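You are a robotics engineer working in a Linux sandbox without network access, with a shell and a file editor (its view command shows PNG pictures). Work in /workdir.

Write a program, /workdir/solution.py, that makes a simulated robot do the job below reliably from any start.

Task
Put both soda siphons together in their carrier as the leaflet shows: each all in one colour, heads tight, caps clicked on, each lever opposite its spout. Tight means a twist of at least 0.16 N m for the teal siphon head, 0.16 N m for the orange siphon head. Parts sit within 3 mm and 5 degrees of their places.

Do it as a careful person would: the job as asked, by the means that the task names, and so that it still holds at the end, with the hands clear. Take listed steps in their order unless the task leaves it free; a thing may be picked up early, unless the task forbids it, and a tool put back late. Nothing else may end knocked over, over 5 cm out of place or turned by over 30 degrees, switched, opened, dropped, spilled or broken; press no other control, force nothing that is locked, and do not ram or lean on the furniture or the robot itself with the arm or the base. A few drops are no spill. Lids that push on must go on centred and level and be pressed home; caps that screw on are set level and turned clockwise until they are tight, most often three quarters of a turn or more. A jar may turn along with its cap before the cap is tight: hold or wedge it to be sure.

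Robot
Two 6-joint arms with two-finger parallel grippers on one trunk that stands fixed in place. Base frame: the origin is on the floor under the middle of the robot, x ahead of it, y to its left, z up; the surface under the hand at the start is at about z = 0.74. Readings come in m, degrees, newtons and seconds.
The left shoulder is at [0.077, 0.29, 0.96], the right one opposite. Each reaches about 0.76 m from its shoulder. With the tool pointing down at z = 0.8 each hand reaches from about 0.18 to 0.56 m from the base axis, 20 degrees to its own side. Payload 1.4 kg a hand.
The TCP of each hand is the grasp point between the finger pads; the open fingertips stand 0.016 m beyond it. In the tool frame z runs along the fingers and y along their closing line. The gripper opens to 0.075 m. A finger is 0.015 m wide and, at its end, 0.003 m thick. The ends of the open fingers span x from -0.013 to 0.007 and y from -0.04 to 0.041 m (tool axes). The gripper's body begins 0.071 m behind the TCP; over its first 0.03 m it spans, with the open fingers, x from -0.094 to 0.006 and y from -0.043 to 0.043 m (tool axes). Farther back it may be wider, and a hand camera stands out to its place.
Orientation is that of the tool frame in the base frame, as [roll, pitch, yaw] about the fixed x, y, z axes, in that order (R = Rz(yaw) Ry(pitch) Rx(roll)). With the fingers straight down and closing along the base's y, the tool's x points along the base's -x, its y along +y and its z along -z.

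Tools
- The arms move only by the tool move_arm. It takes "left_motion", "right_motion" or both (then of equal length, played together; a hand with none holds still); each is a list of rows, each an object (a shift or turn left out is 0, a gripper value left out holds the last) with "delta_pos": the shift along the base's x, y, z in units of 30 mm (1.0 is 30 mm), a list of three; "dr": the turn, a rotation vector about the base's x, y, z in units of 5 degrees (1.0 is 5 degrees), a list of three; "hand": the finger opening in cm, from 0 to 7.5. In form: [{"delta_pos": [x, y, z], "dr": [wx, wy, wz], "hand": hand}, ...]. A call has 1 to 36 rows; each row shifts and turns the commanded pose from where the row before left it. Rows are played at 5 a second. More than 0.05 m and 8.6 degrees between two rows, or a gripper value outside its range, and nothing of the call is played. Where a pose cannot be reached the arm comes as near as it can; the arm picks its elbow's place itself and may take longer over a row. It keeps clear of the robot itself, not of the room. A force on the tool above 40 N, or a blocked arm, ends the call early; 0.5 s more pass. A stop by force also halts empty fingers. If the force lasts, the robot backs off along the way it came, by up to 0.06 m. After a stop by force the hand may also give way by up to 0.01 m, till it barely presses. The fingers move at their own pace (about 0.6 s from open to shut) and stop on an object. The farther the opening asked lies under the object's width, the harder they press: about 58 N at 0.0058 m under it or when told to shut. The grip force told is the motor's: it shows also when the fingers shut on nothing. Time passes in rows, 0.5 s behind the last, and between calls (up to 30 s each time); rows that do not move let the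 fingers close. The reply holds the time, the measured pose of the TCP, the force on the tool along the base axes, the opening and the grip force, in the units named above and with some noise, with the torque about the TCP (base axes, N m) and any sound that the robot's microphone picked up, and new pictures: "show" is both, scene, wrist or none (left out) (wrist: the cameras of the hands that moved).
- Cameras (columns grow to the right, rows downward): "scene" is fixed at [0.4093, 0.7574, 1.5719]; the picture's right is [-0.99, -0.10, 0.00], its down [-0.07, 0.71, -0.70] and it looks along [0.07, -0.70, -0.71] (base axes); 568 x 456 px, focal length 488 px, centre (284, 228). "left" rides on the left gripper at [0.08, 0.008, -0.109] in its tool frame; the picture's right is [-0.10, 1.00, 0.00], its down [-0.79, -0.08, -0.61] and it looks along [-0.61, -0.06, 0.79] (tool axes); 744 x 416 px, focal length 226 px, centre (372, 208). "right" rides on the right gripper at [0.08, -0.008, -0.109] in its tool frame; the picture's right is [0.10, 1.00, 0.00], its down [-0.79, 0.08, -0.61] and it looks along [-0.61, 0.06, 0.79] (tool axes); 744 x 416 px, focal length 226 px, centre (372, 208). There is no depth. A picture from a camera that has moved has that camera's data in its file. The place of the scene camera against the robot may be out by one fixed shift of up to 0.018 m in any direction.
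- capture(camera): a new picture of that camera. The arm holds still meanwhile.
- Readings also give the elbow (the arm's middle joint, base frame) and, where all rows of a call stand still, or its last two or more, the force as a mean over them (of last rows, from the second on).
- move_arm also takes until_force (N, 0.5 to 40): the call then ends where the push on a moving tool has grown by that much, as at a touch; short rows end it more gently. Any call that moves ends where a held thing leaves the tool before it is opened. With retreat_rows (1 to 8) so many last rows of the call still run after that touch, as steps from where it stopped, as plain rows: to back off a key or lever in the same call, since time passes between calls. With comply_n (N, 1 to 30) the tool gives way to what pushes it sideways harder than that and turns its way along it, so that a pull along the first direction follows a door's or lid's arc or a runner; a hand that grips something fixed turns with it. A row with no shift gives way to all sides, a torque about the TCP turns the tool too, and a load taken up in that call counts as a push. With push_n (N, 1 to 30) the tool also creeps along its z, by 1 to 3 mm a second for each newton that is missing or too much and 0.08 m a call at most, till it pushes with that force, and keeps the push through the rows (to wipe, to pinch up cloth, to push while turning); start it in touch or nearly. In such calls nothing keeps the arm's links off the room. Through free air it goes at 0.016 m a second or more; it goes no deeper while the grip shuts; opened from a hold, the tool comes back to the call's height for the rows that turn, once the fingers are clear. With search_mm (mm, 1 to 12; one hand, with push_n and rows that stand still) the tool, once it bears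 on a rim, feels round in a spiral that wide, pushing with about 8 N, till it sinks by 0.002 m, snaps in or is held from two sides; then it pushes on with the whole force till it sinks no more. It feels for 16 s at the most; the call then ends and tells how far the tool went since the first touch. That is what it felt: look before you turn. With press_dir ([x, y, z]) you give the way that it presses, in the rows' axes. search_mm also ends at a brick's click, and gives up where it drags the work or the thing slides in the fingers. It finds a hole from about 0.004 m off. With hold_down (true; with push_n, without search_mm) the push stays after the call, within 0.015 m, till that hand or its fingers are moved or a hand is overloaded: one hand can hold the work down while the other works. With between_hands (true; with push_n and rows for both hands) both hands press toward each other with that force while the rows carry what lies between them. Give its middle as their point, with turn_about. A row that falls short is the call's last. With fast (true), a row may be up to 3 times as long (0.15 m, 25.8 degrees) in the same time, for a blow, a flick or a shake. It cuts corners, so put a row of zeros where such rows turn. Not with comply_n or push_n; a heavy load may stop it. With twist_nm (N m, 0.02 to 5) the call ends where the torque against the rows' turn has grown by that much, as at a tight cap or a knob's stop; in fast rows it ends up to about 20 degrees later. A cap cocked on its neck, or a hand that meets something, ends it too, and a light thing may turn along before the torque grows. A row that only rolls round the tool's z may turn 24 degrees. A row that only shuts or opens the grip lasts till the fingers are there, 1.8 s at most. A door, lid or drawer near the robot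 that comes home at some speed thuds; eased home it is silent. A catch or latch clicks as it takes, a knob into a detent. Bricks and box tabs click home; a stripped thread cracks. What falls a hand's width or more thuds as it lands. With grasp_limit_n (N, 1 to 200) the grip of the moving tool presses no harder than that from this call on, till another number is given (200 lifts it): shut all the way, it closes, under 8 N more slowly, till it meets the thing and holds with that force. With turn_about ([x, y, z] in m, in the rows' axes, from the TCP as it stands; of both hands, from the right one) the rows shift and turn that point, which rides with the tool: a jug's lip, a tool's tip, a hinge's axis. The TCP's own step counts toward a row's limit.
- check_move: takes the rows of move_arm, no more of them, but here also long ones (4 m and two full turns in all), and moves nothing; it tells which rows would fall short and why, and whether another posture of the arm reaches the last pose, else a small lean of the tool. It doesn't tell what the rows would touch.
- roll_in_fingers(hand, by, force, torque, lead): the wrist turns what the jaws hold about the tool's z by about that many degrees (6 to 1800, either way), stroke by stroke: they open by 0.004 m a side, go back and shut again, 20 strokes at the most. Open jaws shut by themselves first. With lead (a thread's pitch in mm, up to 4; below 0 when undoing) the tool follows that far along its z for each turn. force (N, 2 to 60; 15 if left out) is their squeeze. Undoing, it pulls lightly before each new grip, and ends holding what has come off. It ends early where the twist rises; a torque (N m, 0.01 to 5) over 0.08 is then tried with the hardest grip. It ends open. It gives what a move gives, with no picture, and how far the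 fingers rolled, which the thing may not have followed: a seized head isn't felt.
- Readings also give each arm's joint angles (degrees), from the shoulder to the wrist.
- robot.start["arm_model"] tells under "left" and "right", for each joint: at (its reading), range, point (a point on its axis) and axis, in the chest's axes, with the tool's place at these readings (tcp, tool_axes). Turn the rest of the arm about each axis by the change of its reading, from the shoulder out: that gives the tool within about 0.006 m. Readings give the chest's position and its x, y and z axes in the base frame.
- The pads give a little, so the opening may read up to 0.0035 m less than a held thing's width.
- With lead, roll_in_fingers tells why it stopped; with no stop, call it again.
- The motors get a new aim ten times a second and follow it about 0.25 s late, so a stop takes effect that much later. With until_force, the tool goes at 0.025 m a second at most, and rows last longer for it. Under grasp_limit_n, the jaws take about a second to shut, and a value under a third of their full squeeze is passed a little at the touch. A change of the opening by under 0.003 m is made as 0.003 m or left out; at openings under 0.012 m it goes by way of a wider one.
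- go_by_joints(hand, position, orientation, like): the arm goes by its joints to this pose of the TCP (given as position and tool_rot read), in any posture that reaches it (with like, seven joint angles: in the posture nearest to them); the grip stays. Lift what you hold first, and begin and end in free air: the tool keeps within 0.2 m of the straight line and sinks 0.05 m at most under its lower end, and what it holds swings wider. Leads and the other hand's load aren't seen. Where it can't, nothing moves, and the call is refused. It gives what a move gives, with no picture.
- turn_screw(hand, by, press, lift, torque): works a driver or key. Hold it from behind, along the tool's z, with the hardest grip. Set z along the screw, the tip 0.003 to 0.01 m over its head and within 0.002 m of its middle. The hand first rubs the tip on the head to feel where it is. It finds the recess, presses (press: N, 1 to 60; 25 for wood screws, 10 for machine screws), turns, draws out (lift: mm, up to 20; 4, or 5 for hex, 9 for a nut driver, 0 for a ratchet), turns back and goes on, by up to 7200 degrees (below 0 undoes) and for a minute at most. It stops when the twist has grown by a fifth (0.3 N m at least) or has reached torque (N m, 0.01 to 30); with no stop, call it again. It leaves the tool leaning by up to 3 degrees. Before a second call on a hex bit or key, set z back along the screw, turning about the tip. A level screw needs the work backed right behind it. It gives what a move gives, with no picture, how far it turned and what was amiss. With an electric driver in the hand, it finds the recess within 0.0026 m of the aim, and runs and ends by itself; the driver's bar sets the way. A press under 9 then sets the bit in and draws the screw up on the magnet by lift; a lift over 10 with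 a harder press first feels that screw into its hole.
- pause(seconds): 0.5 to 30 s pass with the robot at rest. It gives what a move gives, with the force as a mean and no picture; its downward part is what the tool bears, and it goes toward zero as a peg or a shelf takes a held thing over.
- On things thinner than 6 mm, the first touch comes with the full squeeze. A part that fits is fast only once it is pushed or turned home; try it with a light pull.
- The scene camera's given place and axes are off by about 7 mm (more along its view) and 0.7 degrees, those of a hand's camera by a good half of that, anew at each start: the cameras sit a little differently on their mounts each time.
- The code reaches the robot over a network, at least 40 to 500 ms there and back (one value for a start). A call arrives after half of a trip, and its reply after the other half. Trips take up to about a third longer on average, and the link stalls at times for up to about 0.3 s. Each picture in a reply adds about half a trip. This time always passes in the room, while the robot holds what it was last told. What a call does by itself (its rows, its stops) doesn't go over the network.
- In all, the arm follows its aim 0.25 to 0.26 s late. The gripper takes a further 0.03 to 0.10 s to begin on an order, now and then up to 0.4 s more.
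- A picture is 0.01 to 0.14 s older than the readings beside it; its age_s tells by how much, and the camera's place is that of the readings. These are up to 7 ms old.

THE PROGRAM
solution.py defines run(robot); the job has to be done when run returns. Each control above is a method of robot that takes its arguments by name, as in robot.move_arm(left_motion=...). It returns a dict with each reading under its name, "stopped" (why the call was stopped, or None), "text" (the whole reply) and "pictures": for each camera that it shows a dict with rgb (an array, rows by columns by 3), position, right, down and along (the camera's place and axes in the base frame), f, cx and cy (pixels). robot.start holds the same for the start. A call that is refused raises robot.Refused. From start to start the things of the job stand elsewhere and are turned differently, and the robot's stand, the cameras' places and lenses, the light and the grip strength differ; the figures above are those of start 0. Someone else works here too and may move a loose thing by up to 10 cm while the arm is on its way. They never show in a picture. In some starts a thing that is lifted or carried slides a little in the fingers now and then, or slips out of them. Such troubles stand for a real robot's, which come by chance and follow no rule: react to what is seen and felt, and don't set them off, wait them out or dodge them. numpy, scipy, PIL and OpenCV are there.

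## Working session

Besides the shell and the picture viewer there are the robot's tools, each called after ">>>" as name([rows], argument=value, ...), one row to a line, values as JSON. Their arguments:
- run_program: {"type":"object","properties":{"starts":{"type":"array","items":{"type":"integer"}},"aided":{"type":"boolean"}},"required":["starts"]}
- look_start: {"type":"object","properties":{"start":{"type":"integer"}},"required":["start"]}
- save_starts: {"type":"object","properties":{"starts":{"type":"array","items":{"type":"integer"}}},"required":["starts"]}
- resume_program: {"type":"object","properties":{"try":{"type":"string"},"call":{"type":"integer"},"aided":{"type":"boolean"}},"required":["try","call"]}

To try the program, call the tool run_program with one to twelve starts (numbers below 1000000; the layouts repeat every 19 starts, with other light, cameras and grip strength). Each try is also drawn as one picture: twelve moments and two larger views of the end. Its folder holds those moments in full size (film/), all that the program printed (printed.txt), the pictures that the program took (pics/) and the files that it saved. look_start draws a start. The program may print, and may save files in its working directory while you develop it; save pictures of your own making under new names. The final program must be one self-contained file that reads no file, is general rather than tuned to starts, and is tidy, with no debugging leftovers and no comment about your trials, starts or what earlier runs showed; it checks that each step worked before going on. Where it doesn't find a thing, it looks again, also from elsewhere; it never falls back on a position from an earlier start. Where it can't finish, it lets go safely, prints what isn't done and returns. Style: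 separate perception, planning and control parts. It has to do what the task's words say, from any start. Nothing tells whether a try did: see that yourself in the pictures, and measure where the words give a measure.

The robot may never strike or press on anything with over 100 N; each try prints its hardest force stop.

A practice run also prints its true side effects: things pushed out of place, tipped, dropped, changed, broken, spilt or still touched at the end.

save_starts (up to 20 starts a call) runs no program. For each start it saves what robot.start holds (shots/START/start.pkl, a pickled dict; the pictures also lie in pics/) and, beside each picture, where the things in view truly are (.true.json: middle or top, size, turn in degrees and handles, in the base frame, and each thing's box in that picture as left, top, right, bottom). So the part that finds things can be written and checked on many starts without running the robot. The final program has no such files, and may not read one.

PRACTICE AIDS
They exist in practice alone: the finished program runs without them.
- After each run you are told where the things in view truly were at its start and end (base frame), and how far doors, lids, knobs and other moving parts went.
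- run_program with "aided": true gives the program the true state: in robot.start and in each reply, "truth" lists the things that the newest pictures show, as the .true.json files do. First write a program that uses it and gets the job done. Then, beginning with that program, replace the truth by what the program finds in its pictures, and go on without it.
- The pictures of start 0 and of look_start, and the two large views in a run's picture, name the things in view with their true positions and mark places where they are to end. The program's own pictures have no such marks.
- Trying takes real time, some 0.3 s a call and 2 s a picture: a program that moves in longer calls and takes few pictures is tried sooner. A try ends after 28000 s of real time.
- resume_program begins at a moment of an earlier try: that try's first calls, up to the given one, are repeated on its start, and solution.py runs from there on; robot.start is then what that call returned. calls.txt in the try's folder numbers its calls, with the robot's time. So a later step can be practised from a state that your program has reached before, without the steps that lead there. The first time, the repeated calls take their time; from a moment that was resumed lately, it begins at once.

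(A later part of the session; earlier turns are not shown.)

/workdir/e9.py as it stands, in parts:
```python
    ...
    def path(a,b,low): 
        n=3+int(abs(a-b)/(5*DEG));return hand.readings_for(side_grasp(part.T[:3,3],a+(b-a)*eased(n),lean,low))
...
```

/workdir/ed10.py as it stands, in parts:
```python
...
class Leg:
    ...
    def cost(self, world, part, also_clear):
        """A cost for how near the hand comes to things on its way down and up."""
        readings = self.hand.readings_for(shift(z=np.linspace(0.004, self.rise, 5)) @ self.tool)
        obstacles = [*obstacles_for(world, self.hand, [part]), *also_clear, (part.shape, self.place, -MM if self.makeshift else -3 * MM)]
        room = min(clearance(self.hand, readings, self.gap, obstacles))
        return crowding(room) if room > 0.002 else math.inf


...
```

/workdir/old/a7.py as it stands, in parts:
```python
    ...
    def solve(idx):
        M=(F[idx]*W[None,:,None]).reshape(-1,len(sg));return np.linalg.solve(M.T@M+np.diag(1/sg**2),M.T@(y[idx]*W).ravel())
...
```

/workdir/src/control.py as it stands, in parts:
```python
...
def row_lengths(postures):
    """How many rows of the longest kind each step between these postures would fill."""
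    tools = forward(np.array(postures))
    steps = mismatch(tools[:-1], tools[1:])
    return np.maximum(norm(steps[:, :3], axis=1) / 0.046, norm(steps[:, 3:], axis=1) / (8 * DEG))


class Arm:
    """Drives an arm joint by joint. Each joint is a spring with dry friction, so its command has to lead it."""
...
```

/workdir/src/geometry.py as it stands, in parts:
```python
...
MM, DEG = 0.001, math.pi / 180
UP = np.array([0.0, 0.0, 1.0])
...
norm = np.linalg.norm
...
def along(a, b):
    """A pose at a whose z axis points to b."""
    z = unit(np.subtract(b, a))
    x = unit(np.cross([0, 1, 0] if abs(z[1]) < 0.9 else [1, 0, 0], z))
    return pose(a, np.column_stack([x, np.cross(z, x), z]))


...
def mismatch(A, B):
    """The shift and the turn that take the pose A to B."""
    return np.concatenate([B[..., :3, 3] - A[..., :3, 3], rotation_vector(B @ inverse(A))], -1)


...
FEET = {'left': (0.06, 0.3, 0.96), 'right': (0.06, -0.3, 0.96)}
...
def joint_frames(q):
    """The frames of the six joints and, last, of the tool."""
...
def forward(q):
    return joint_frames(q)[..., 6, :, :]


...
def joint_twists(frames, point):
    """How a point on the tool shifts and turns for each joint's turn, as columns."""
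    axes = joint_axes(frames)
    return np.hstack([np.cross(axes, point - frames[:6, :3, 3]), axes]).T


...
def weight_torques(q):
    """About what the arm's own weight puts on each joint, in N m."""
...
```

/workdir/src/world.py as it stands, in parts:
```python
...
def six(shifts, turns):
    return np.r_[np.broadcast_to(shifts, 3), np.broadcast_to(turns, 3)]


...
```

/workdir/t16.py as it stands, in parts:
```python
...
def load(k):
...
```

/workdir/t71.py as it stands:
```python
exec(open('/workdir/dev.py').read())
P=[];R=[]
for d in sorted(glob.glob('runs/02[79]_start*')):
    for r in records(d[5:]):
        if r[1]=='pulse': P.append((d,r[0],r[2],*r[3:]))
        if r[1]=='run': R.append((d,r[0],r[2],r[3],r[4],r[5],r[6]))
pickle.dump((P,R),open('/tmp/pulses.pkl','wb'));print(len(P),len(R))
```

```bash
cd /workdir && cat > t77.py <<'EOF'
exec(open('/workdir/dev.py').read())
if not os.path.exists('/tmp/pulses.pkl'): os.system('python3 t71.py')
P,R=pickle.load(open('/tmp/pulses.pkl','rb'))
last=None
for d,c,side,q0,want,q1,K,L,b in P:
    if q0[2]<52*DEG:
        if last!=(d,c-1): print('--',d,c,side,np.round(q0/DEG),'leadmean',L.mean(0),'half',(L[0]-L[1])/2,'fr',(Arm.FRICTION[0]+Arm.FRICTION[1]*abs(weight_torques(q0)))/DEG)
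        last=(d,c)
        print('   ',want/DEG,'->',(q1-q0)/DEG,'mm',np.round(mismatch(forward(q0+want),forward(q1))[:3]/MM,1))
EOF
python3 t77.py | head -120
```

```text
-- runs/027_start22 501 right [ 6. 73. 49. -4. 21. 53.] leadmean [ 0.01  0.27 -0.81  0.67  0.19  0.07] half [0.83 1.   1.1  0.77 0.93 0.76] fr [0.45 1.92 0.98 1.05 0.68 0.68]
    [ 0.16 -0.32 -0.63 -1.    0.28 -0.28] -> [ 0.36 -1.46  1.3  -2.39  0.52 -0.69] mm [-2.1  3.2  3.7]
-- runs/027_start22 511 right [ 6. 74. 48. -4. 20. 52.] leadmean [ 0.01  0.27 -0.91  0.71  0.19  0.07] half [0.83 0.97 1.21 0.86 0.93 0.76] fr [0.45 1.92 0.99 1.05 0.68 0.68]
    [ 0.   -0.45 -0.25 -0.31 -0.68  0.17] -> [ 0.02 -2.24  0.67 -1.77 -1.05  0.37] mm [ 4.1 -0.5 19.9]
    [ 0.    0.99  0.35  0.37  0.17 -0.52] -> [-0.02  2.16  2.55  0.69  0.25 -0.8 ] mm [-12.2  -1.2 -32.1]
-- runs/027_start22 523 right [ 7. 73. 47.  1. 16. 53.] leadmean [ 0.01  0.23 -0.92  0.72  0.15  0.07] half [0.83 0.91 1.22 0.86 0.97 0.76] fr [0.45 1.92 0.99 1.04 0.68 0.68]
    [ 0.22 -0.35  0.   -0.31  0.5   0.16] -> [ 0.3  -1.26  0.49 -0.91  0.79  0.28] mm [1.5 2.1 9.4]
-- runs/027_start22 533 right [ 6. 73. 49. -4. 20. 52.] leadmean [ 0.01  0.26 -0.92  0.83  0.1   0.07] half [0.83 0.94 1.22 0.9  0.93 0.76] fr [0.45 1.92 0.98 1.05 0.68 0.68]
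    [ 0.   -0.3  -0.51 -0.82  0.16  0.  ] -> [ 0.06 -1.05  0.58 -1.56 -0.01 -0.01] mm [-0.6  0.2  3.2]
-- runs/027_start22 543 right [ 6. 73. 49. -4. 20. 52.] leadmean [ 0.01  0.31 -0.99  0.92  0.1   0.07] half [0.83 0.9  1.29 0.96 0.93 0.76] fr [0.45 1.92 0.98 1.05 0.68 0.68]
    [ 0.   -0.51 -0.68 -1.02  0.28  0.  ] -> [ 0.01 -0.72  0.1  -2.21  0.28 -0.02] mm [0.3 0.2 0.8]
-- runs/027_start32 31 right [  4.  74.  51.   1.   6. -75.] leadmean [ 0.11 -0.02 -0.08 -0.03 -0.01 -0.09] half [1.   0.96 0.95 1.03 1.01 0.94] fr [0.45 1.9  0.96 1.02 0.67 0.68]
    [ 0.    0.    0.   -0.15  0.26 -0.2 ] -> [ 0.01 -0.08  0.08 -0.08  0.31 -0.19] mm [-0.4  0.2  0.1]
    [ 0.    0.15  0.   -0.37  0.   -0.17] -> [-0.02  0.4  -0.16 -0.43  0.03 -0.34] mm [ 0.2 -0.1 -1.5]
    [ 0.    0.    0.   -0.28  0.11  0.12] -> [-0.05 -0.   -0.01 -0.11  0.06  0.22] mm [-0.3 -0.8 -0.5]
-- runs/027_start32 811 right [30. 47. 52. 28.  2. -2.] leadmean [ 0.62 -0.19 -0.31  0.25 -0.2  -0.31] half [0.9  0.97 1.12 1.03 0.88 0.58] fr [0.45 1.73 1.   1.01 0.65 0.68]
    [ 0.15  0.37 -0.23 -0.47 -0.48 -0.49] -> [ 0.07  0.01 -0.06 -0.87 -0.32 -0.48] mm [ 0.7 -0.1  3.8]
-- runs/027_start32 813 right [30. 47. 52. 27.  2. -3.] leadmean [ 0.62 -0.19 -0.31  0.25 -0.2  -0.31] half [0.9  0.97 1.12 1.03 0.88 0.58] fr [0.45 1.74 1.   1.01 0.65 0.68]
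    [ 0.    0.34  0.    0.    0.23 -0.59] -> [-0.09  0.42  0.02  0.    0.4  -0.59] mm [ 0.2 -0.4 -1. ]
    [ 0.   0.   0.   0.   0.  -0.5] -> [-0.01  0.01  0.19  0.   -0.03 -0.62] mm [-0.4 -0.3 -1.4]
-- runs/027_start32 822 right [30. 47. 51. 26.  2. -3.] leadmean [ 0.62 -0.19 -0.31  0.25 -0.2  -0.31] half [0.9  0.97 1.12 1.03 0.88 0.58] fr [0.45 1.74 1.01 1.02 0.65 0.68]
    [0.   0.33 0.85 0.83 0.   0.36] -> [-0.08  0.24  1.98  0.39  0.08  0.69] mm [-1.1 -1.8 -6.1]
-- runs/027_start32 850 right [-10.  68.  50.  33.   6.   3.] leadmean [ 0.65 -0.23 -0.24  0.18 -0.24 -0.32] half [0.86 0.93 1.35 1.1  0.84 0.58] fr [0.45 1.84 0.92 0.83 0.67 0.68]
    [ 0.    0.1   0.   -0.16  0.34 -0.31] -> [-0.05  0.71 -1.02  0.15  0.17 -0.44] mm [ 1.8 -1.3 -0.7]
    [ 0.   -0.1   0.    0.48  0.37  0.  ] -> [-0.07  0.04 -0.58  1.02  0.35  0.04] mm [ 0.2 -0.9  1.2]
    [0.   0.   0.15 0.   0.32 0.  ] -> [ 0.02 -0.02 -0.21 -0.02  0.31 -0.01] mm [ 2.  -0.2  2.2]
    [0.   0.   0.36 0.   0.   0.09] -> [ 0.05  0.03 -0.49  0.18 -0.03  0.07] mm [ 3.5 -0.2  4.2]
    [0.   0.22 0.29 0.32 0.   0.29] -> [ 0.08  0.7  -0.29  0.62 -0.01  0.45] mm [ 0.2  0.6 -1.8]
    [ 0.   -0.16  0.    0.15 -0.15  0.  ] -> [ 0.02  0.01 -0.42  0.28 -0.18  0.03] mm [ 1.  -0.1  0.5]
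    [0.   0.   0.   0.25 0.   0.  ] -> [-0.04  0.12 -1.7   0.85  0.02 -0.04] mm [ 5.5 -1.3  7.5]
    [ 0.    0.36  0.48  0.51  0.   -0.13] -> [ 0.01  0.93 -0.3   0.68 -0.01 -0.08] mm [ 1.2 -0.2 -1.6]
    [ 0.   -0.14  0.    0.38  0.   -0.08] -> [ 0.03  0.05 -1.39  1.1  -0.   -0.15] mm [ 3.3 -0.2  5. ]
    [0.   0.23 0.31 0.29 0.   0.27] -> [-0.    0.78 -0.67  0.64 -0.    0.25] mm [ 1.5 -0.3 -0.4]
    [0.   0.   0.   0.31 0.   0.  ] -> [ 0.02  0.1  -1.13  0.68  0.01 -0.02] mm [ 3.6 -0.4  4.8]
    [0.   0.18 0.31 0.42 0.   0.11] -> [ 0.04  0.12 -0.31  0.55 -0.01  0.04] mm [2.7 0.  3.8]
-- runs/027_start33 57 right [59. 54. 49. 22.  1. -6.] leadmean [ 0.05 -0.09 -0.05  0.05 -0.    0.08] half [1.16 0.93 0.71 0.87 1.09 1.22] fr [0.45 1.81 1.01 1.01 0.64 0.68]
    [ 0.53 -0.56  0.    0.49  1.35  0.86] -> [-0.73 -0.08 -0.64  0.33  1.31 -0.03] mm [13.1 -5.  -0.2]
    [ 0.81 -0.37  0.3   0.47  1.72  0.72] -> [-0.17 -0.28 -0.24  0.37  1.51 -0.18] mm [10.6 -3.9  3.3]
    [0.76 0.   0.27 0.33 1.14 1.04] -> [-0.47  0.04 -0.55  0.45  1.32  0.04] mm [12.1 -4.7  5.4]
    [0.89 0.15 0.34 0.29 1.11 1.  ] -> [-0.29  0.76  1.32  0.03  1.68  0.15] mm [  8.2  -7.7 -12.8]
    [ 0.89 -0.74 -0.35 -0.3   0.58  0.95] -> [-0.34 -1.11 -1.41 -0.51  1.03  0.03] mm [12.4 -3.  12.7]
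-- runs/027_start35 656 left [-33.  46.  50.  29.  -1.   2.] leadmean [ 0.18 -0.74  0.47 -0.11  0.05 -0.24] half [1.17 0.98 0.62 0.74 1.14 1.1 ] fr [0.45 1.72 1.   1.02 0.64 0.68]
    [ 0.    0.46  0.    0.    0.18 -0.43] -> [-0.02  0.4  -0.05 -0.02  0.41 -0.53] mm [0.4 0.4 1. ]
-- runs/027_start35 659 left [-33.  46.  50.  29.  -0.   1.] leadmean [ 0.18 -0.74  0.47 -0.11  0.05 -0.24] half [1.17 0.98 0.62 0.74 1.14 1.1 ] fr [0.45 1.72 1.   1.02 0.64 0.68]
    [0.   0.15 0.   0.   0.   0.82] -> [ 0.04  0.39 -0.27  0.01 -0.02  0.83] mm [ 0.9 -0.1 -0.6]
    [ 0.   -0.1   0.    0.23  0.    0.12] -> [ 0.01 -0.01 -0.1   0.03  0.03  0.11] mm [ 0.9 -0.3  0.4]
    [0.   0.   0.   0.28 0.   0.09] -> [-0.02 -0.03 -0.31  0.82 -0.04  0.14] mm [-1.   0.2  1. ]
    [ 0.    0.11  0.   -0.23  0.   -0.33] -> [-0.01  0.08 -0.14 -0.2  -0.01 -0.29] mm [ 0.1 -0.3  1.2]
    [ 0.    0.1   0.    0.    0.   -0.25] -> [ 0.08 -0.05  0.01  0.01  0.03 -0.16] mm [0.4 0.9 1.5]
    [0.   0.14 0.   0.   0.   0.32] -> [-0.    0.34 -0.33 -0.01  0.03  0.41] mm [ 0.8 -0.5  0.4]
    [0.   0.   0.   0.28 0.   0.  ] -> [-0.03 -0.01 -0.4   0.38 -0.03 -0.02] mm [ 0.3 -0.7  2.7]
    [ 0.    0.    0.3   0.    0.   -0.23] -> [-0.01 -0.05 -0.09  0.04 -0.   -0.29] mm [ 0.6 -0.4  3.2]
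    [ 0.    0.09  0.33  0.    0.   -0.09] -> [-0.04  0.09 -0.23  0.06 -0.   -0.1 ] mm [ 0.8 -0.9  3.8]
    [ 0.    0.13  0.24  0.21  0.   -0.21] -> [ 0.01  0.16 -0.12  0.06  0.   -0.48] mm [ 1.3 -0.4  2.8]
    [0.   0.   0.28 0.22 0.   0.25] -> [ 0.03 -0.01  0.51  0.41  0.    0.19] mm [-0.8  0.9 -2.1]
    [ 0.    0.   -0.17 -0.19  0.    0.21] -> [ 0.    0.01  0.12 -0.57  0.01  0.21] mm [ 0.5 -0.2 -1.1]
    [ 0.   -0.12  0.    0.1   0.    0.  ] -> [-0.03 -0.49  0.04  0.02 -0.03  0.05] mm [-0.4 -0.3  4. ]
    [ 0.    0.32  0.    0.    0.   -0.26] -> [-0.04 -0.01  0.02  0.02  0.02 -0.28] mm [-0.5 -0.1  3.3]
-- runs/027_start35 675 left [-33.  46.  49.  30.  -0.   1.] leadmean [ 0.18 -0.74  0.47 -0.11  0.05 -0.24] half [1.17 0.98 0.62 0.74 1.14 1.1 ] fr [0.45 1.73 1.   1.02 0.64 0.68]
    [0.   0.14 0.23 0.   0.   0.24] -> [ 0.07  0.11  0.4  -0.09 -0.01  0.1 ] mm [ 0.3  0.8 -0.7]
    [0.   0.   0.   0.   0.   0.44] -> [ 0.01  0.   -0.44  0.05  0.01  0.53] mm [ 0.8 -0.4  3. ]
    [0.   0.   0.27 0.   0.   0.  ] -> [ 0.04 -0.05  0.28 -0.   -0.01 -0.01] mm [0.2 0.3 0.5]
-- runs/027_start35 680 left [-32.  46.  49.  30.  -0.   2.] leadmean [ 0.18 -0.74  0.47 -0.11  0.05 -0.24] half [1.17 0.98 0.62 0.74 1.14 1.1 ] fr [0.45 1.73 1.   1.01 0.64 0.68]
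    [ 0.    0.    0.25  0.    0.   -0.34] -> [-0.02  0.07  0.3  -0.01  0.   -0.31] mm [-0.1 -0.1 -1.1]
-- runs/027_start35 683 left [-32.  47.  49.  30.  -0.   2.] leadmean [ 0.18 -0.74  0.47 -0.11  0.05 -0.24] half [1.17 0.98 0.62 0.74 1.14 1.1 ] fr [0.45 1.73 1.   1.01 0.64 0.68]
    [ 0.    0.   -0.28  0.    0.    0.  ] -> [-0.   -0.03 -0.98  0.03  0.02 -0.02] mm [ 1.3 -0.8  5.4]
    [ 0.    0.23  0.29  0.23  0.   -0.1 ] -> [ 0.03  0.49  0.97  0.19 -0.05 -0.27] mm [-1.   1.  -7.7]
    [ 0.   -0.38 -0.29 -0.23  0.    0.11] -> [ 0.02 -0.81 -0.9  -0.29  0.02  0.28] mm [ 1.1 -0.6  9.2]
    [0.   0.47 0.33 0.21 0.   0.  ] -> [-0.    1.15 -0.18  0.88 -0.01 -0.02] mm [-0.3  0.1 -5.4]
    [ 0.   -0.25 -0.25  0.    0.    0.  ] -> [ 0.03 -0.35 -0.37 -0.03  0.04  0.01] mm [0.5 0.3 2. ]
    [0.   0.08 0.1  0.   0.   0.3 ] -> [ 0.05 -0.02  0.11 -0.03 -0.03  0.31] mm [0.3 0.4 1.1]
    [0.   0.1  0.   0.   0.   0.38] -> [ 0.05  0.03 -0.09  0.04 -0.07  0.31] mm [0.2 0.3 1.3]
    [0.   0.11 0.   0.   0.   0.3 ] -> [ 0.02  0.17 -2.28  0.52  0.04  0.26] mm [ 3.3 -1.7 14.6]
    [0.   0.54 0.84 0.66 0.   0.24] -> [-0.02  1.84  0.12  1.59  0.04  0.34] mm [ -0.4   0.  -11.3]
    [ 0.   -0.67 -0.35  0.    0.   -0.1 ] -> [-0.02 -0.88 -0.42 -0.12  0.05 -0.12] mm [ 0.3 -0.2  3.1]
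    [0.   0.11 0.13 0.   0.   0.  ] -> [-0.14  0.01  0.22  0.14  0.08 -0.01] mm [-1.3 -0.7  0.1]
    [ 0.    0.07  0.   -0.17  0.   -0.47] -> [-0.03  0.06 -0.47 -0.26 -0.02 -0.39] mm [ 0.9 -1.1  3.7]
    [ 0.    0.11  0.25  0.2   0.   -0.32] -> [-0.07  0.08  0.51  0.38 -0.02 -0.17] mm [-1.5 -0.1 -2.1]
    [ 0.    0.   -0.18 -0.19  0.   -0.52] -> [-0.04 -0.04 -0.05 -0.34  0.03 -0.6 ] mm [-0.  -0.3 -0.1]
-- runs/027_start35 699 left [-33.  48.  45.  33.  -0.   2.] leadmean [ 0.18 -0.74  0.47 -0.11  0.05 -0.24] half [1.17 0.98 0.62 0.74 1.14 1.1 ] fr [0.45 1.74 0.99 1.01 0.64 0.68]
    [0.   0.28 0.   0.   0.   0.  ] -> [-0.    0.    0.07 -0.05  0.   -0.  ] mm [-0.2  0.1  2.6]
    [0.   0.28 0.   0.   0.   0.  ] -> [ 0.03  0.07 -0.01  0.01 -0.04 -0.04] mm [0.  0.3 2.3]
    [0.   0.28 0.   0.   0.   0.  ] -> [ 0.08  0.34 -0.18  0.09 -0.06  0.01] mm [0.5 0.5 0.4]
    [0.   0.28 0.   0.   0.   0.  ] -> [-0.07  0.75 -0.4   0.16  0.08  0.  ] mm [ 0.3 -0.8 -2.6]
-- runs/027_start35 772 right [ 3. 68. 46. 39. 40. 54.] leadmean [ 0.39 -0.22  0.16 -0.24 -0.24 -0.2 ] half [1.05 1.03 1.08 1.28 0.99 0.88] fr [0.45 1.85 0.93 0.8  0.81 0.68]
    [ 0.18  0.    0.21  0.43  0.66 -0.49] -> [ 0.26 -0.07  0.68  0.76  0.48 -0.5 ] mm [-3.2  0.2 -2.6]
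-- runs/027_start35 775 right [ 3. 70. 50. 33. 41. 53.] leadmean [ 0.39 -0.22  0.16 -0.31 -0.24 -0.2 ] half [1.05 1.03 1.09 1.35 0.99 0.88] fr [0.45 1.84 0.91 0.8  0.81 0.68]
    [ 0.    0.29  0.   -0.57 -0.31  0.65] -> [ 0.04  0.06  0.46 -1.03 -0.31  0.61] mm [0.1 0.4 0.4]
-- runs/027_start37 29 right [16. 69. 50. 15. 10. 52.] leadmean [ 0.01 -0.01 -0.11  0.02 -0.01  0.05] half [1.15 0.94 1.   1.06 0.97 0.91] fr [0.45 1.88 0.97 0.97 0.67 0.68]
    [ 0.   -0.3  -0.51 -0.7   0.4   0.  ] -> [-0.06 -1.57 -0.02 -1.61  0.61 -0.03] mm [ 3.9  1.  13.5]
    [0.   0.79 0.19 0.21 0.   0.  ] -> [ 0.07  2.39  0.64  1.21 -0.02  0.01] mm [ -9.6  -1.9 -24. ]
    [ 0.   -1.06 -0.72 -0.75 -0.12  0.19] -> [ 0.08 -2.57 -0.06 -1.84 -0.22  0.49] mm [ 4.3  1.8 15.9]
    [ 0.    0.78  0.19  0.26 -0.28 -0.44] -> [-0.06  2.35  0.04  0.92 -0.39 -0.89] mm [ -5.6  -2.4 -18.8]
    [ 0.   -0.86 -0.45 -0.28  0.18  0.28] -> [ 0.09 -1.79 -0.99 -0.87  0.18  0.68] mm [ 6.2  2.7 16.4]
-- runs/027_start37 36 right [16. 72. 49. 12. 10. 53.] leadmean [ 0.01 -0.01 -0.11  0.02 -0.01  0.05] half [1.15 0.94 1.   1.06 0.97 0.91] fr [0.45 1.9  0.96 0.97 0.67 0.68]
    [ 0.    0.33  0.    0.    0.49 -0.46] -> [ 0.01  0.18 -0.05  0.06  0.41 -0.69] mm [0.3 0.1 1.8]
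    [0.   0.19 0.   0.   0.15 0.33] -> [ 0.04 -0.02  0.17 -0.13  0.12  0.27] mm [0.2 0.5 1.6]
    [ 0.    0.15  0.    0.   -0.09  0.42] -> [-0.06  0.29 -0.22  0.09  0.01  0.54] mm [ 0.4 -0.4 -0.3]
-- runs/027_start37 97 left [-43.  64.  49.  -8.  -1.   1.] leadmean [ 0.09 -0.13 -0.07 -0.32  0.06 -0.05] half [1.15 1.   0.98 0.9  0.98 1.1 ] fr [0.45 1.9  1.03 1.1  0.64 0.68]
    [-0.21 -0.3  -0.31 -0.49  0.    0.26] -> [-0.48 -0.05 -1.16 -0.57  0.02  0.5 ] mm [-1.  -4.1  4.2]
    [ 0.    0.    0.29  0.46  0.56 -0.48] -> [-0.03 -0.09  0.15  1.04  0.74 -0.33] mm [-0.5  0.4  0. ]
-- runs/027_start37 100 left [-43.  64.  50.  -9.  -1.   1.] leadmean [ 0.09 -0.13  0.01 -0.4   0.06 -0.05] half [1.15 1.   1.05 0.98 0.98 1.1 ] fr [0.45 1.9  1.03 1.1  0.64 0.68]
    [ 0.    0.    0.   -0.51  0.   -0.31] -> [-0.02 -0.05  0.08 -0.26  0.03 -0.27] mm [-0.6  0.3 -1. ]
    [ 0.    0.    0.   -0.35  0.   -0.1 ] -> [ 0.01  0.06  0.03 -0.83 -0.04 -0.14] mm [ 0.6 -0.4  0.8]
    [0.   0.   0.   0.33 0.   0.  ] -> [0.02 0.02 0.04 0.5  0.02 0.01] mm [-0.1  0.5 -1.2]
-- runs/027_start37 105 left [-43.  64.  50. -10.  -1.   0.] leadmean [ 0.09 -0.13  0.01 -0.4   0.06 -0.05] half [1.15 1.   1.05 0.98 0.98 1.1 ] fr [0.45 1.9  1.03 1.11 0.64 0.68]
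    [0.   0.24 0.   0.   0.   0.  ] -> [0.02 0.11 0.03 0.03 0.04 0.  ] mm [0.2 0.3 1.1]
    [0.   0.24 0.   0.   0.   0.  ] -> [ 0.08  0.44  0.09 -0.12 -0.04 -0.08] mm [ 0.6  0.8 -2.9]
    [0.   0.06 0.   0.   0.   0.  ] -> [ 0.02  0.06  0.02  0.02 -0.01 -0.  ] mm [ 0.1  0.3 -0.2]
-- runs/027_start40 430 right [ -2.  66.  50.  77.  76. -75.] leadmean [ 0.03 -0.21  0.23 -0.39  0.13 -0.11] half [1.12 0.91 1.07 0.98 1.09 0.84] fr [0.45 1.74 0.81 0.68 0.93 0.68]
    [ 0.08  0.    0.    0.   -0.28  0.33] -> [ 0.01 -0.02 -2.49  2.6  -0.3   1.65] mm [ 1.2 -0.7 10.9]
    [ 0.11  0.8   0.32 -0.28 -0.9  -0.27] -> [ 0.12  1.37 -0.75  0.23 -0.79 -0.26] mm [ 1.5 -0.   0. ]
    [0.   0.   0.3  0.32 0.11 0.78] -> [-0.03 -0.04 -0.92  1.81  0.02  1.12] mm [ 0.4 -0.3  5.4]
    [ 0.    0.57  0.26 -0.19  0.17  0.  ] -> [-0.    0.54 -0.25  0.17  0.31  0.21] mm [ 0.6 -0.1  2.8]
-- runs/027_start40 436 right [ -2.  68.  46.  82.  76. -73.] leadmean [ 0.03 -0.21  0.23 -0.39  0.13 -0.11] half [1.12 0.91 1.07 0.98 1.09 0.84] fr [0.45 1.76 0.81 0.69 0.93 0.68]
    [-0.27  0.23  0.    0.   -0.65  0.65] -> [-0.28  0.4  -0.66  0.71 -0.52  1.04] mm [ 0.2 -0.1  2. ]
    [-0.1   0.2   0.    0.   -0.21  0.2 ] -> [-0.16  0.7  -1.43  0.68 -0.1   0.8 ] mm [ 1.6 -0.7  2. ]
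    [0.   0.23 0.48 0.53 0.44 0.69] -> [ 0.    0.53 -0.81 -0.01  0.51  1.48] mm [ 2.5 -0.2  2.1]
    [0.   0.   0.79 0.97 0.18 0.2 ] -> [0.02 0.04 0.54 0.04 0.82 0.28] mm [2.  0.1 1.8]
    [ 0.    0.    0.56  0.82 -0.21  0.  ] -> [-0.03 -0.06 -1.05 -0.15 -0.36  0.73] mm [ 3.5 -0.5  5.3]Traceback (most recent call last):
  File "/workdir/t77.py", line 7, in <module>
    if last!=(d,c-1): print('--',d,c,side,np.round(q0/DEG),'leadmean',L.mean(0),'half',(L[0]-L[1])/2,'fr',(Arm.FRICTION[0]+Arm.FRICTION[1]*abs(weight_torques(q0)))/DEG)
                      ~~~~~^^^^^^^^^^^^^^^^^^^^^^^^^^^^^^^^^^^^^^^^^^^^^^^^^^^^^^^^^^^^^^^^^^^^^^^^^^^^^^^^^^^^^^^^^^^^^^^^^^^^^^^^^^^^^^^^^^^^^^^^^^^^^^^^^^^^^^^^^^^^^
BrokenPipeError: [Errno 32] Broken pipe
```

```bash
cd /workdir && cat > t78.py <<'EOF'
exec(open('/workdir/dev.py').read())
P,R=pickle.load(open('/tmp/pulses.pkl','rb'))
rows=[]
for d,c,side,q0,want,q1,K,L,b in P:
    fr=Arm.FRICTION[0]+Arm.FRICTION[1]*abs(weight_torques(q0));ways=np.sign(want)==Arm.WAYS
    kick=fr*((K*ways).sum(0)+np.sign(want)*Arm.KICK_GAIN*np.sqrt(abs(want)/fr))
    rows.append((row_lengths([q0,q0+kick])[0],norm(mismatch(forward(q0+want),forward(q1))[:3])/MM,norm(mismatch(forward(q0),forward(q0+want))[:3])/MM,q0[2]/DEG,c,(q1-q0)[1]/want[1] if want[1] else np.nan))
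rows=np.array(rows)
for name,mm in (('elbow<58',rows[:,3]<58),('58-80',(rows[:,3]>=58)&(rows[:,3]<80)),('>80',rows[:,3]>=80)):
  for lo,hi in ((0,.3),(.3,.6),(.6,.8),(.8,1),(1,1.3),(1.3,9)):
    m=mm&(rows[:,0]>lo)&(rows[:,0]<=hi)
    if m.sum()>2: print(name,f'row {lo}-{hi} n {m.sum()} want mm {rows[m,2].mean():.1f} err mm',np.percentile(rows[m,1],[50,90,99]),'shoulder ratio',np.nanpercentile(rows[m,5],[10,50,90]) if np.isfinite(rows[m,5]).any() else '')
for q in ([20,60,45,15,10,30],[20,62,37,20,10,30],[20,50,60,20,10,30],[10,25,90,40,10,30]):
    print(q,forward(np.array(q)*DEG)[:3,3]+FEET['left'],(Arm.FRICTION[0]+Arm.FRICTION[1]*abs(weight_torques(np.array(q)*DEG)))/DEG)
EOF
python3 t78.py; cat e12.py
```

```text
elbow<58 row 0-0.3 n 75 want mm 0.8 err mm [0.91 3.93 7.01] shoulder ratio [0.9 0.9 0.9]
elbow<58 row 0.3-0.6 n 202 want mm 2.1 err mm [ 1.64  4.63 13.11] shoulder ratio [-0.07  0.83  2.67]
elbow<58 row 0.6-0.8 n 157 want mm 3.4 err mm [ 1.91  4.97 14.82] shoulder ratio [0.05 0.86 2.13]
elbow<58 row 0.8-1 n 78 want mm 4.1 err mm [ 2.07  6.76 14.13] shoulder ratio [-0.02  1.11  2.27]
elbow<58 row 1-1.3 n 69 want mm 6.7 err mm [ 5.82 11.99 15.89] shoulder ratio [0.23 1.71 3.58]
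elbow<58 row 1.3-9 n 70 want mm 13.3 err mm [12.95 22.17 28.92] shoulder ratio [1.1  2.64 4.75]
58-80 row 0-0.3 n 532 want mm 0.7 err mm [0.58 1.96 5.27] shoulder ratio [-0.03  0.69  2.17]
58-80 row 0.3-0.6 n 1015 want mm 2.2 err mm [1.31 3.63 5.89] shoulder ratio [0.03 0.7  2.07]
58-80 row 0.6-0.8 n 488 want mm 3.0 err mm [1.64 4.07 7.16] shoulder ratio [0.05 0.94 2.25]
58-80 row 0.8-1 n 218 want mm 4.2 err mm [2.44 5.36 9.2 ] shoulder ratio [-0.01  0.77  2.93]
58-80 row 1-1.3 n 139 want mm 7.0 err mm [ 5.63 13.4  19.8 ] shoulder ratio [0.1  1.48 4.26]
58-80 row 1.3-9 n 62 want mm 13.1 err mm [14.83 19.13 24.42] shoulder ratio [-0.05  1.81  3.35]
>80 row 0-0.3 n 244 want mm 1.4 err mm [0.81 1.9  3.72] shoulder ratio [0.24 1.07 2.13]
>80 row 0.3-0.6 n 1108 want mm 2.6 err mm [1.29 3.22 6.04] shoulder ratio [0.1  1.02 2.07]
>80 row 0.6-0.8 n 333 want mm 3.7 err mm [1.7  3.75 6.96] shoulder ratio [0.12 1.09 2.28]
>80 row 0.8-1 n 70 want mm 4.7 err mm [2.8  7.1  8.69] shoulder ratio [0.27 1.21 3.46]
>80 row 1-1.3 n 51 want mm 7.3 err mm [ 5.14 10.7  17.51] shoulder ratio [0.23 1.75 2.79]
>80 row 1.3-9 n 56 want mm 16.5 err mm [17.71 18.83 23.48] shoulder ratio [-0.07  0.06  2.55]
[20, 60, 45, 15, 10, 30] [0.71 0.54 0.93] [0.45 1.86 1.02 1.04 0.66 0.68]
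[20, 62, 37, 20, 10, 30] [0.71 0.55 0.95] [0.45 1.88 1.02 1.05 0.66 0.68]
[20, 50, 60, 20, 10, 30] [0.65 0.52 0.92] [0.45 1.76 0.99 0.99 0.67 0.68]
[10, 25, 90, 40, 10, 30] [0.5  0.38 0.92] [0.45 1.4  0.92 0.8  0.68 0.68]
def script(k):
    """does the camera collide?"""
    k.survey();w=k.world;hand=w.hands['right'];arm=k.arms[hand]
    best=None
    for x in np.arange(0.45,0.66,0.02):
        for y in np.arange(-0.65,0,0.02):
            b=heading((x-0.06,y+0.3));T=tool_pose((x,y,TABLE+0.09),b,66*DEG)
            Q=hand.readings_for(shift(z=[0,-0.07])@T)
            if not np.isfinite(strain(Q)).all(): continue
            pts=carry(shift(z=-0.07)@T,hand_balls(0.02)[:,:3])
            c=min(t.shape.distance(carry(inverse(t.T),pts)).min() for t in w.known())
            if best is None or c>best[0]: best=(c,x,y,b)
    note('spot',best);c,x,y,b=best
    for lean in (66,56):
        T=tool_pose((x,y,TABLE+0.09),b,lean*DEG);k.hover(hand,shift(z=-0.05)@T,0.05,0.02);k.look('right')
        for z in np.arange(0.065,0.012,-0.006):
            try: arm.glide(tool_pose((x,y,TABLE+z),b,lean*DEG),free=False)
            except Setback as e: note('stop',e);break
            r=arm.wait(0.5)
            note('Z',lean,f'{z/MM:.0f}',f'tcp {(hand.T[2,3]-TABLE)/MM:.1f} lean {angle_between(hand.T[:3,2],-UP)/DEG:.1f} cam {(hand.camera.T[2,3]-TABLE)/MM:.1f}',r['right_wrist_force'],r['right_wrist_torque'])
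            if hand.T[2,3]-TABLE-z>0.012: break
        k.look('scene');k.look('right');k.rise(hand)
```

```bash
cd /workdir && cat > t79.py <<'EOF'
exec(open('/workdir/dev.py').read())
P,R=pickle.load(open('/tmp/pulses.pkl','rb'))
W=[];G=[];Q=[]
for d,c,side,q0,want,q1,K,L,b in P:
    fr=Arm.FRICTION[0]+Arm.FRICTION[1]*abs(weight_torques(q0));ways=np.sign(want)==Arm.WAYS
    kick=fr*((K*ways).sum(0)+np.sign(want)*Arm.KICK_GAIN*np.sqrt(abs(want)/fr))
    if row_lengths([q0,q0+kick])[0]<1 and c<420: W.append(want);G.append(q1-q0);Q.append(q0)
W,G,Q=map(np.array,(W,G,Q));print(len(W))
rng=np.random.default_rng(0)
for j in range(6):
    m=(W[:,j]!=0)&(abs(W[:,j])<0.25*DEG);e=(G-W)[m,j]*np.sign(W[m,j]);m2=abs(W[:,j])>0.35*DEG
    print(j,m.sum(),'small: bias',e.mean()/DEG,'sd',e.std()/DEG,'big rel sd',np.std((G-W)[m2,j]/W[m2,j]),'unasked',G[W[:,j]==0,j].std()/DEG)
idx=[np.nonzero(W[:,j])[0] for j in range(6)];zero=[np.nonzero(W[:,j]==0)[0] for j in range(6)]
idx=[i[np.argsort(abs(W[i,j]))] for j,i in enumerate(idx)]
def respond(t):
    g=np.zeros(6)
    for j in range(6):
        if t[j]==0: g[j]=G[rng.choice(zero[j]),j]*0.7
        else:
            k=int(np.clip(np.searchsorted(abs(W[idx[j],j]),abs(t[j]))+rng.integers(-25,26),0,len(idx[j])-1));k=idx[j][k]
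            g[j]=G[k,j]*np.sign(W[k,j])*np.sign(t[j])+t[j]-abs(W[k,j])*np.sign(t[j])
    return g
S=Arm.SUBSETS
def rule(J,miss,scatter,rel,need,reg=0.1):
    eff=(J*J).sum(0);Js=J[None]*S[:,None,:]
    turns=np.linalg.solve(Js.transpose(0,2,1)@Js+np.diag(reg*eff),(Js.transpose(0,2,1)@miss)[...,None])[...,0]
    left=miss-turns@J.T;cost=(left**2).sum(1)+(rel*turns**2+S*scatter**2)@eff
    if need: cost+=1e6*(abs(left).max(1)>need*abs(miss).max())
    return turns[cost.argmin()]
def trial(name,tol,e0,arcs,**k):
    n=[];fin=[]
    for it in range(500):
        q=Q[(it*7)%len(Q)];F=joint_frames(q);pt=F[6,:3,3]-0.02*UP;J=joint_twists(F,pt)
        ax=along(np.zeros(3),J[:3,1])[:3,:3] if arcs else np.eye(3);Wt=block_diag(ax.T,ax.T)/tol[:,None];J=Wt@J
        miss=Wt@rng.normal(0,e0)
        for p in range(15):
            if abs(miss).max()<1 or p==14: break
            miss=miss-J@respond(rule(J,miss,**k))
        n.append(p);fin.append(abs(miss).max())
    fin=np.array(fin);print(f'   {name:28s} pulses {np.mean(n):.1f} ok {np.mean(fin<1):.2f} p95 {np.percentile(fin,95):.1f}',flush=True)
for label,tol,e0,arcs in (('enter',six((.35*MM,.35*MM,1.5*MM),(2.2*DEG,2.2*DEG,5*DEG)),six(1.5*MM,0.7*DEG),1),('cap',six((.35*MM,.35*MM,1.5*MM),(2.2*DEG,2.2*DEG,1.3*DEG)),six(1.5*MM,0.7*DEG),1),('take',six(MM,2*DEG),six(2.5*MM,0.7*DEG),0)):
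    print(label)
    trial('old',tol,e0,arcs,scatter=0.07*DEG,rel=0.1,need=0)
    trial('old+need.8',tol,e0,arcs,scatter=0.07*DEG,rel=0.1,need=0.8)
    sc=np.array([.1,.15,.3,.2,.1,.1])*DEG
    trial('scatter',tol,e0,arcs,scatter=sc,rel=0.1,need=0)
    trial('scatter+need.8',tol,e0,arcs,scatter=sc,rel=0.1,need=0.8)
    trial('scatter+need.9',tol,e0,arcs,scatter=sc,rel=0.1,need=0.9)
    trial('half scatter+need.9',tol,e0,arcs,scatter=sc/2,rel=0.1,need=0.9)
    trial('half scatter',tol,e0,arcs,scatter=sc/2,rel=0.1,need=0)
    trial('half scatter reg.25',tol,e0,arcs,scatter=sc/2,rel=0.25,need=0.9,reg=0.25)
    trial('elbow only',tol,e0,arcs,scatter=np.array([.05,.07,.2,.07,.05,.05])*DEG,rel=0.1,need=0.9)
EOF
python3 t79.py
```

```text
2514
0 205 small: bias -0.07209150369996972 sd 0.11494377197685386 big rel sd 0.7542061633305324 unasked 0.0549482596988882
1 757 small: bias -0.008612979132214824 sd 0.18609357379983607 big rel sd 0.561122687960971 unasked 0.03159059649809738
2 403 small: bias 0.0915201602496541 sd 0.32635322993536464 big rel sd 1.0623424995873365 unasked 0.12782893668778816
3 562 small: bias 0.02233511747279616 sd 0.20031656082296623 big rel sd 0.6349473373118253 unasked 0.09851963526498796
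4 354 small: bias -0.018998155013615358 sd 0.13269460267540886 big rel sd 0.5439636273399616 unasked 0.045255148715776336
5 818 small: bias 0.008016670924863927 sd 0.09633303774848526 big rel sd 0.39771397519814994 unasked 0.026430261057644677
enter
   old                          pulses 5.0 ok 0.94 p95 1.3
   old+need.8                   pulses 5.2 ok 0.94 p95 1.3
   scatter                      pulses 5.7 ok 0.89 p95 2.0
   scatter+need.8               pulses 5.6 ok 0.90 p95 1.6
   scatter+need.9               pulses 5.2 ok 0.92 p95 1.4
   half scatter+need.9          pulses 4.8 ok 0.96 p95 1.0
   half scatter                 pulses 4.6 ok 0.96 p95 1.0
   half scatter reg.25          pulses 4.9 ok 0.95 p95 1.1
   elbow only                   pulses 4.3 ok 0.98 p95 1.0
cap
   old                          pulses 5.2 ok 0.93 p95 1.5
   old+need.8                   pulses 5.2 ok 0.95 p95 1.1
   scatter                      pulses 6.0 ok 0.86 p95 2.2
   scatter+need.8               pulses 5.4 ok 0.93 p95 1.3
   scatter+need.9               pulses 5.5 ok 0.94 p95 1.2
   half scatter+need.9          pulses 4.6 ok 0.96 p95 1.0
   half scatter                 pulses 4.8 ok 0.96 p95 1.0
   half scatter reg.25          pulses 5.0 ok 0.96 p95 1.0
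   elbow only                   pulses 4.8 ok 0.95 p95 1.0
take
   old                          pulses 3.2 ok 0.98 p95 1.0
   old+need.8                   pulses 3.4 ok 0.99 p95 1.0
   scatter                      pulses 3.9 ok 0.96 p95 1.0
   scatter+need.8               pulses 3.5 ok 0.98 p95 1.0
   scatter+need.9               pulses 3.5 ok 0.97 p95 1.0
   half scatter+need.9          pulses 3.0 ok 0.98 p95 1.0
   half scatter                 pulses 3.1 ok 0.99 p95 1.0
   half scatter reg.25          pulses 3.5 ok 0.97 p95 1.0
   elbow only                   pulses 3.0 ok 0.99 p95 1.0
```

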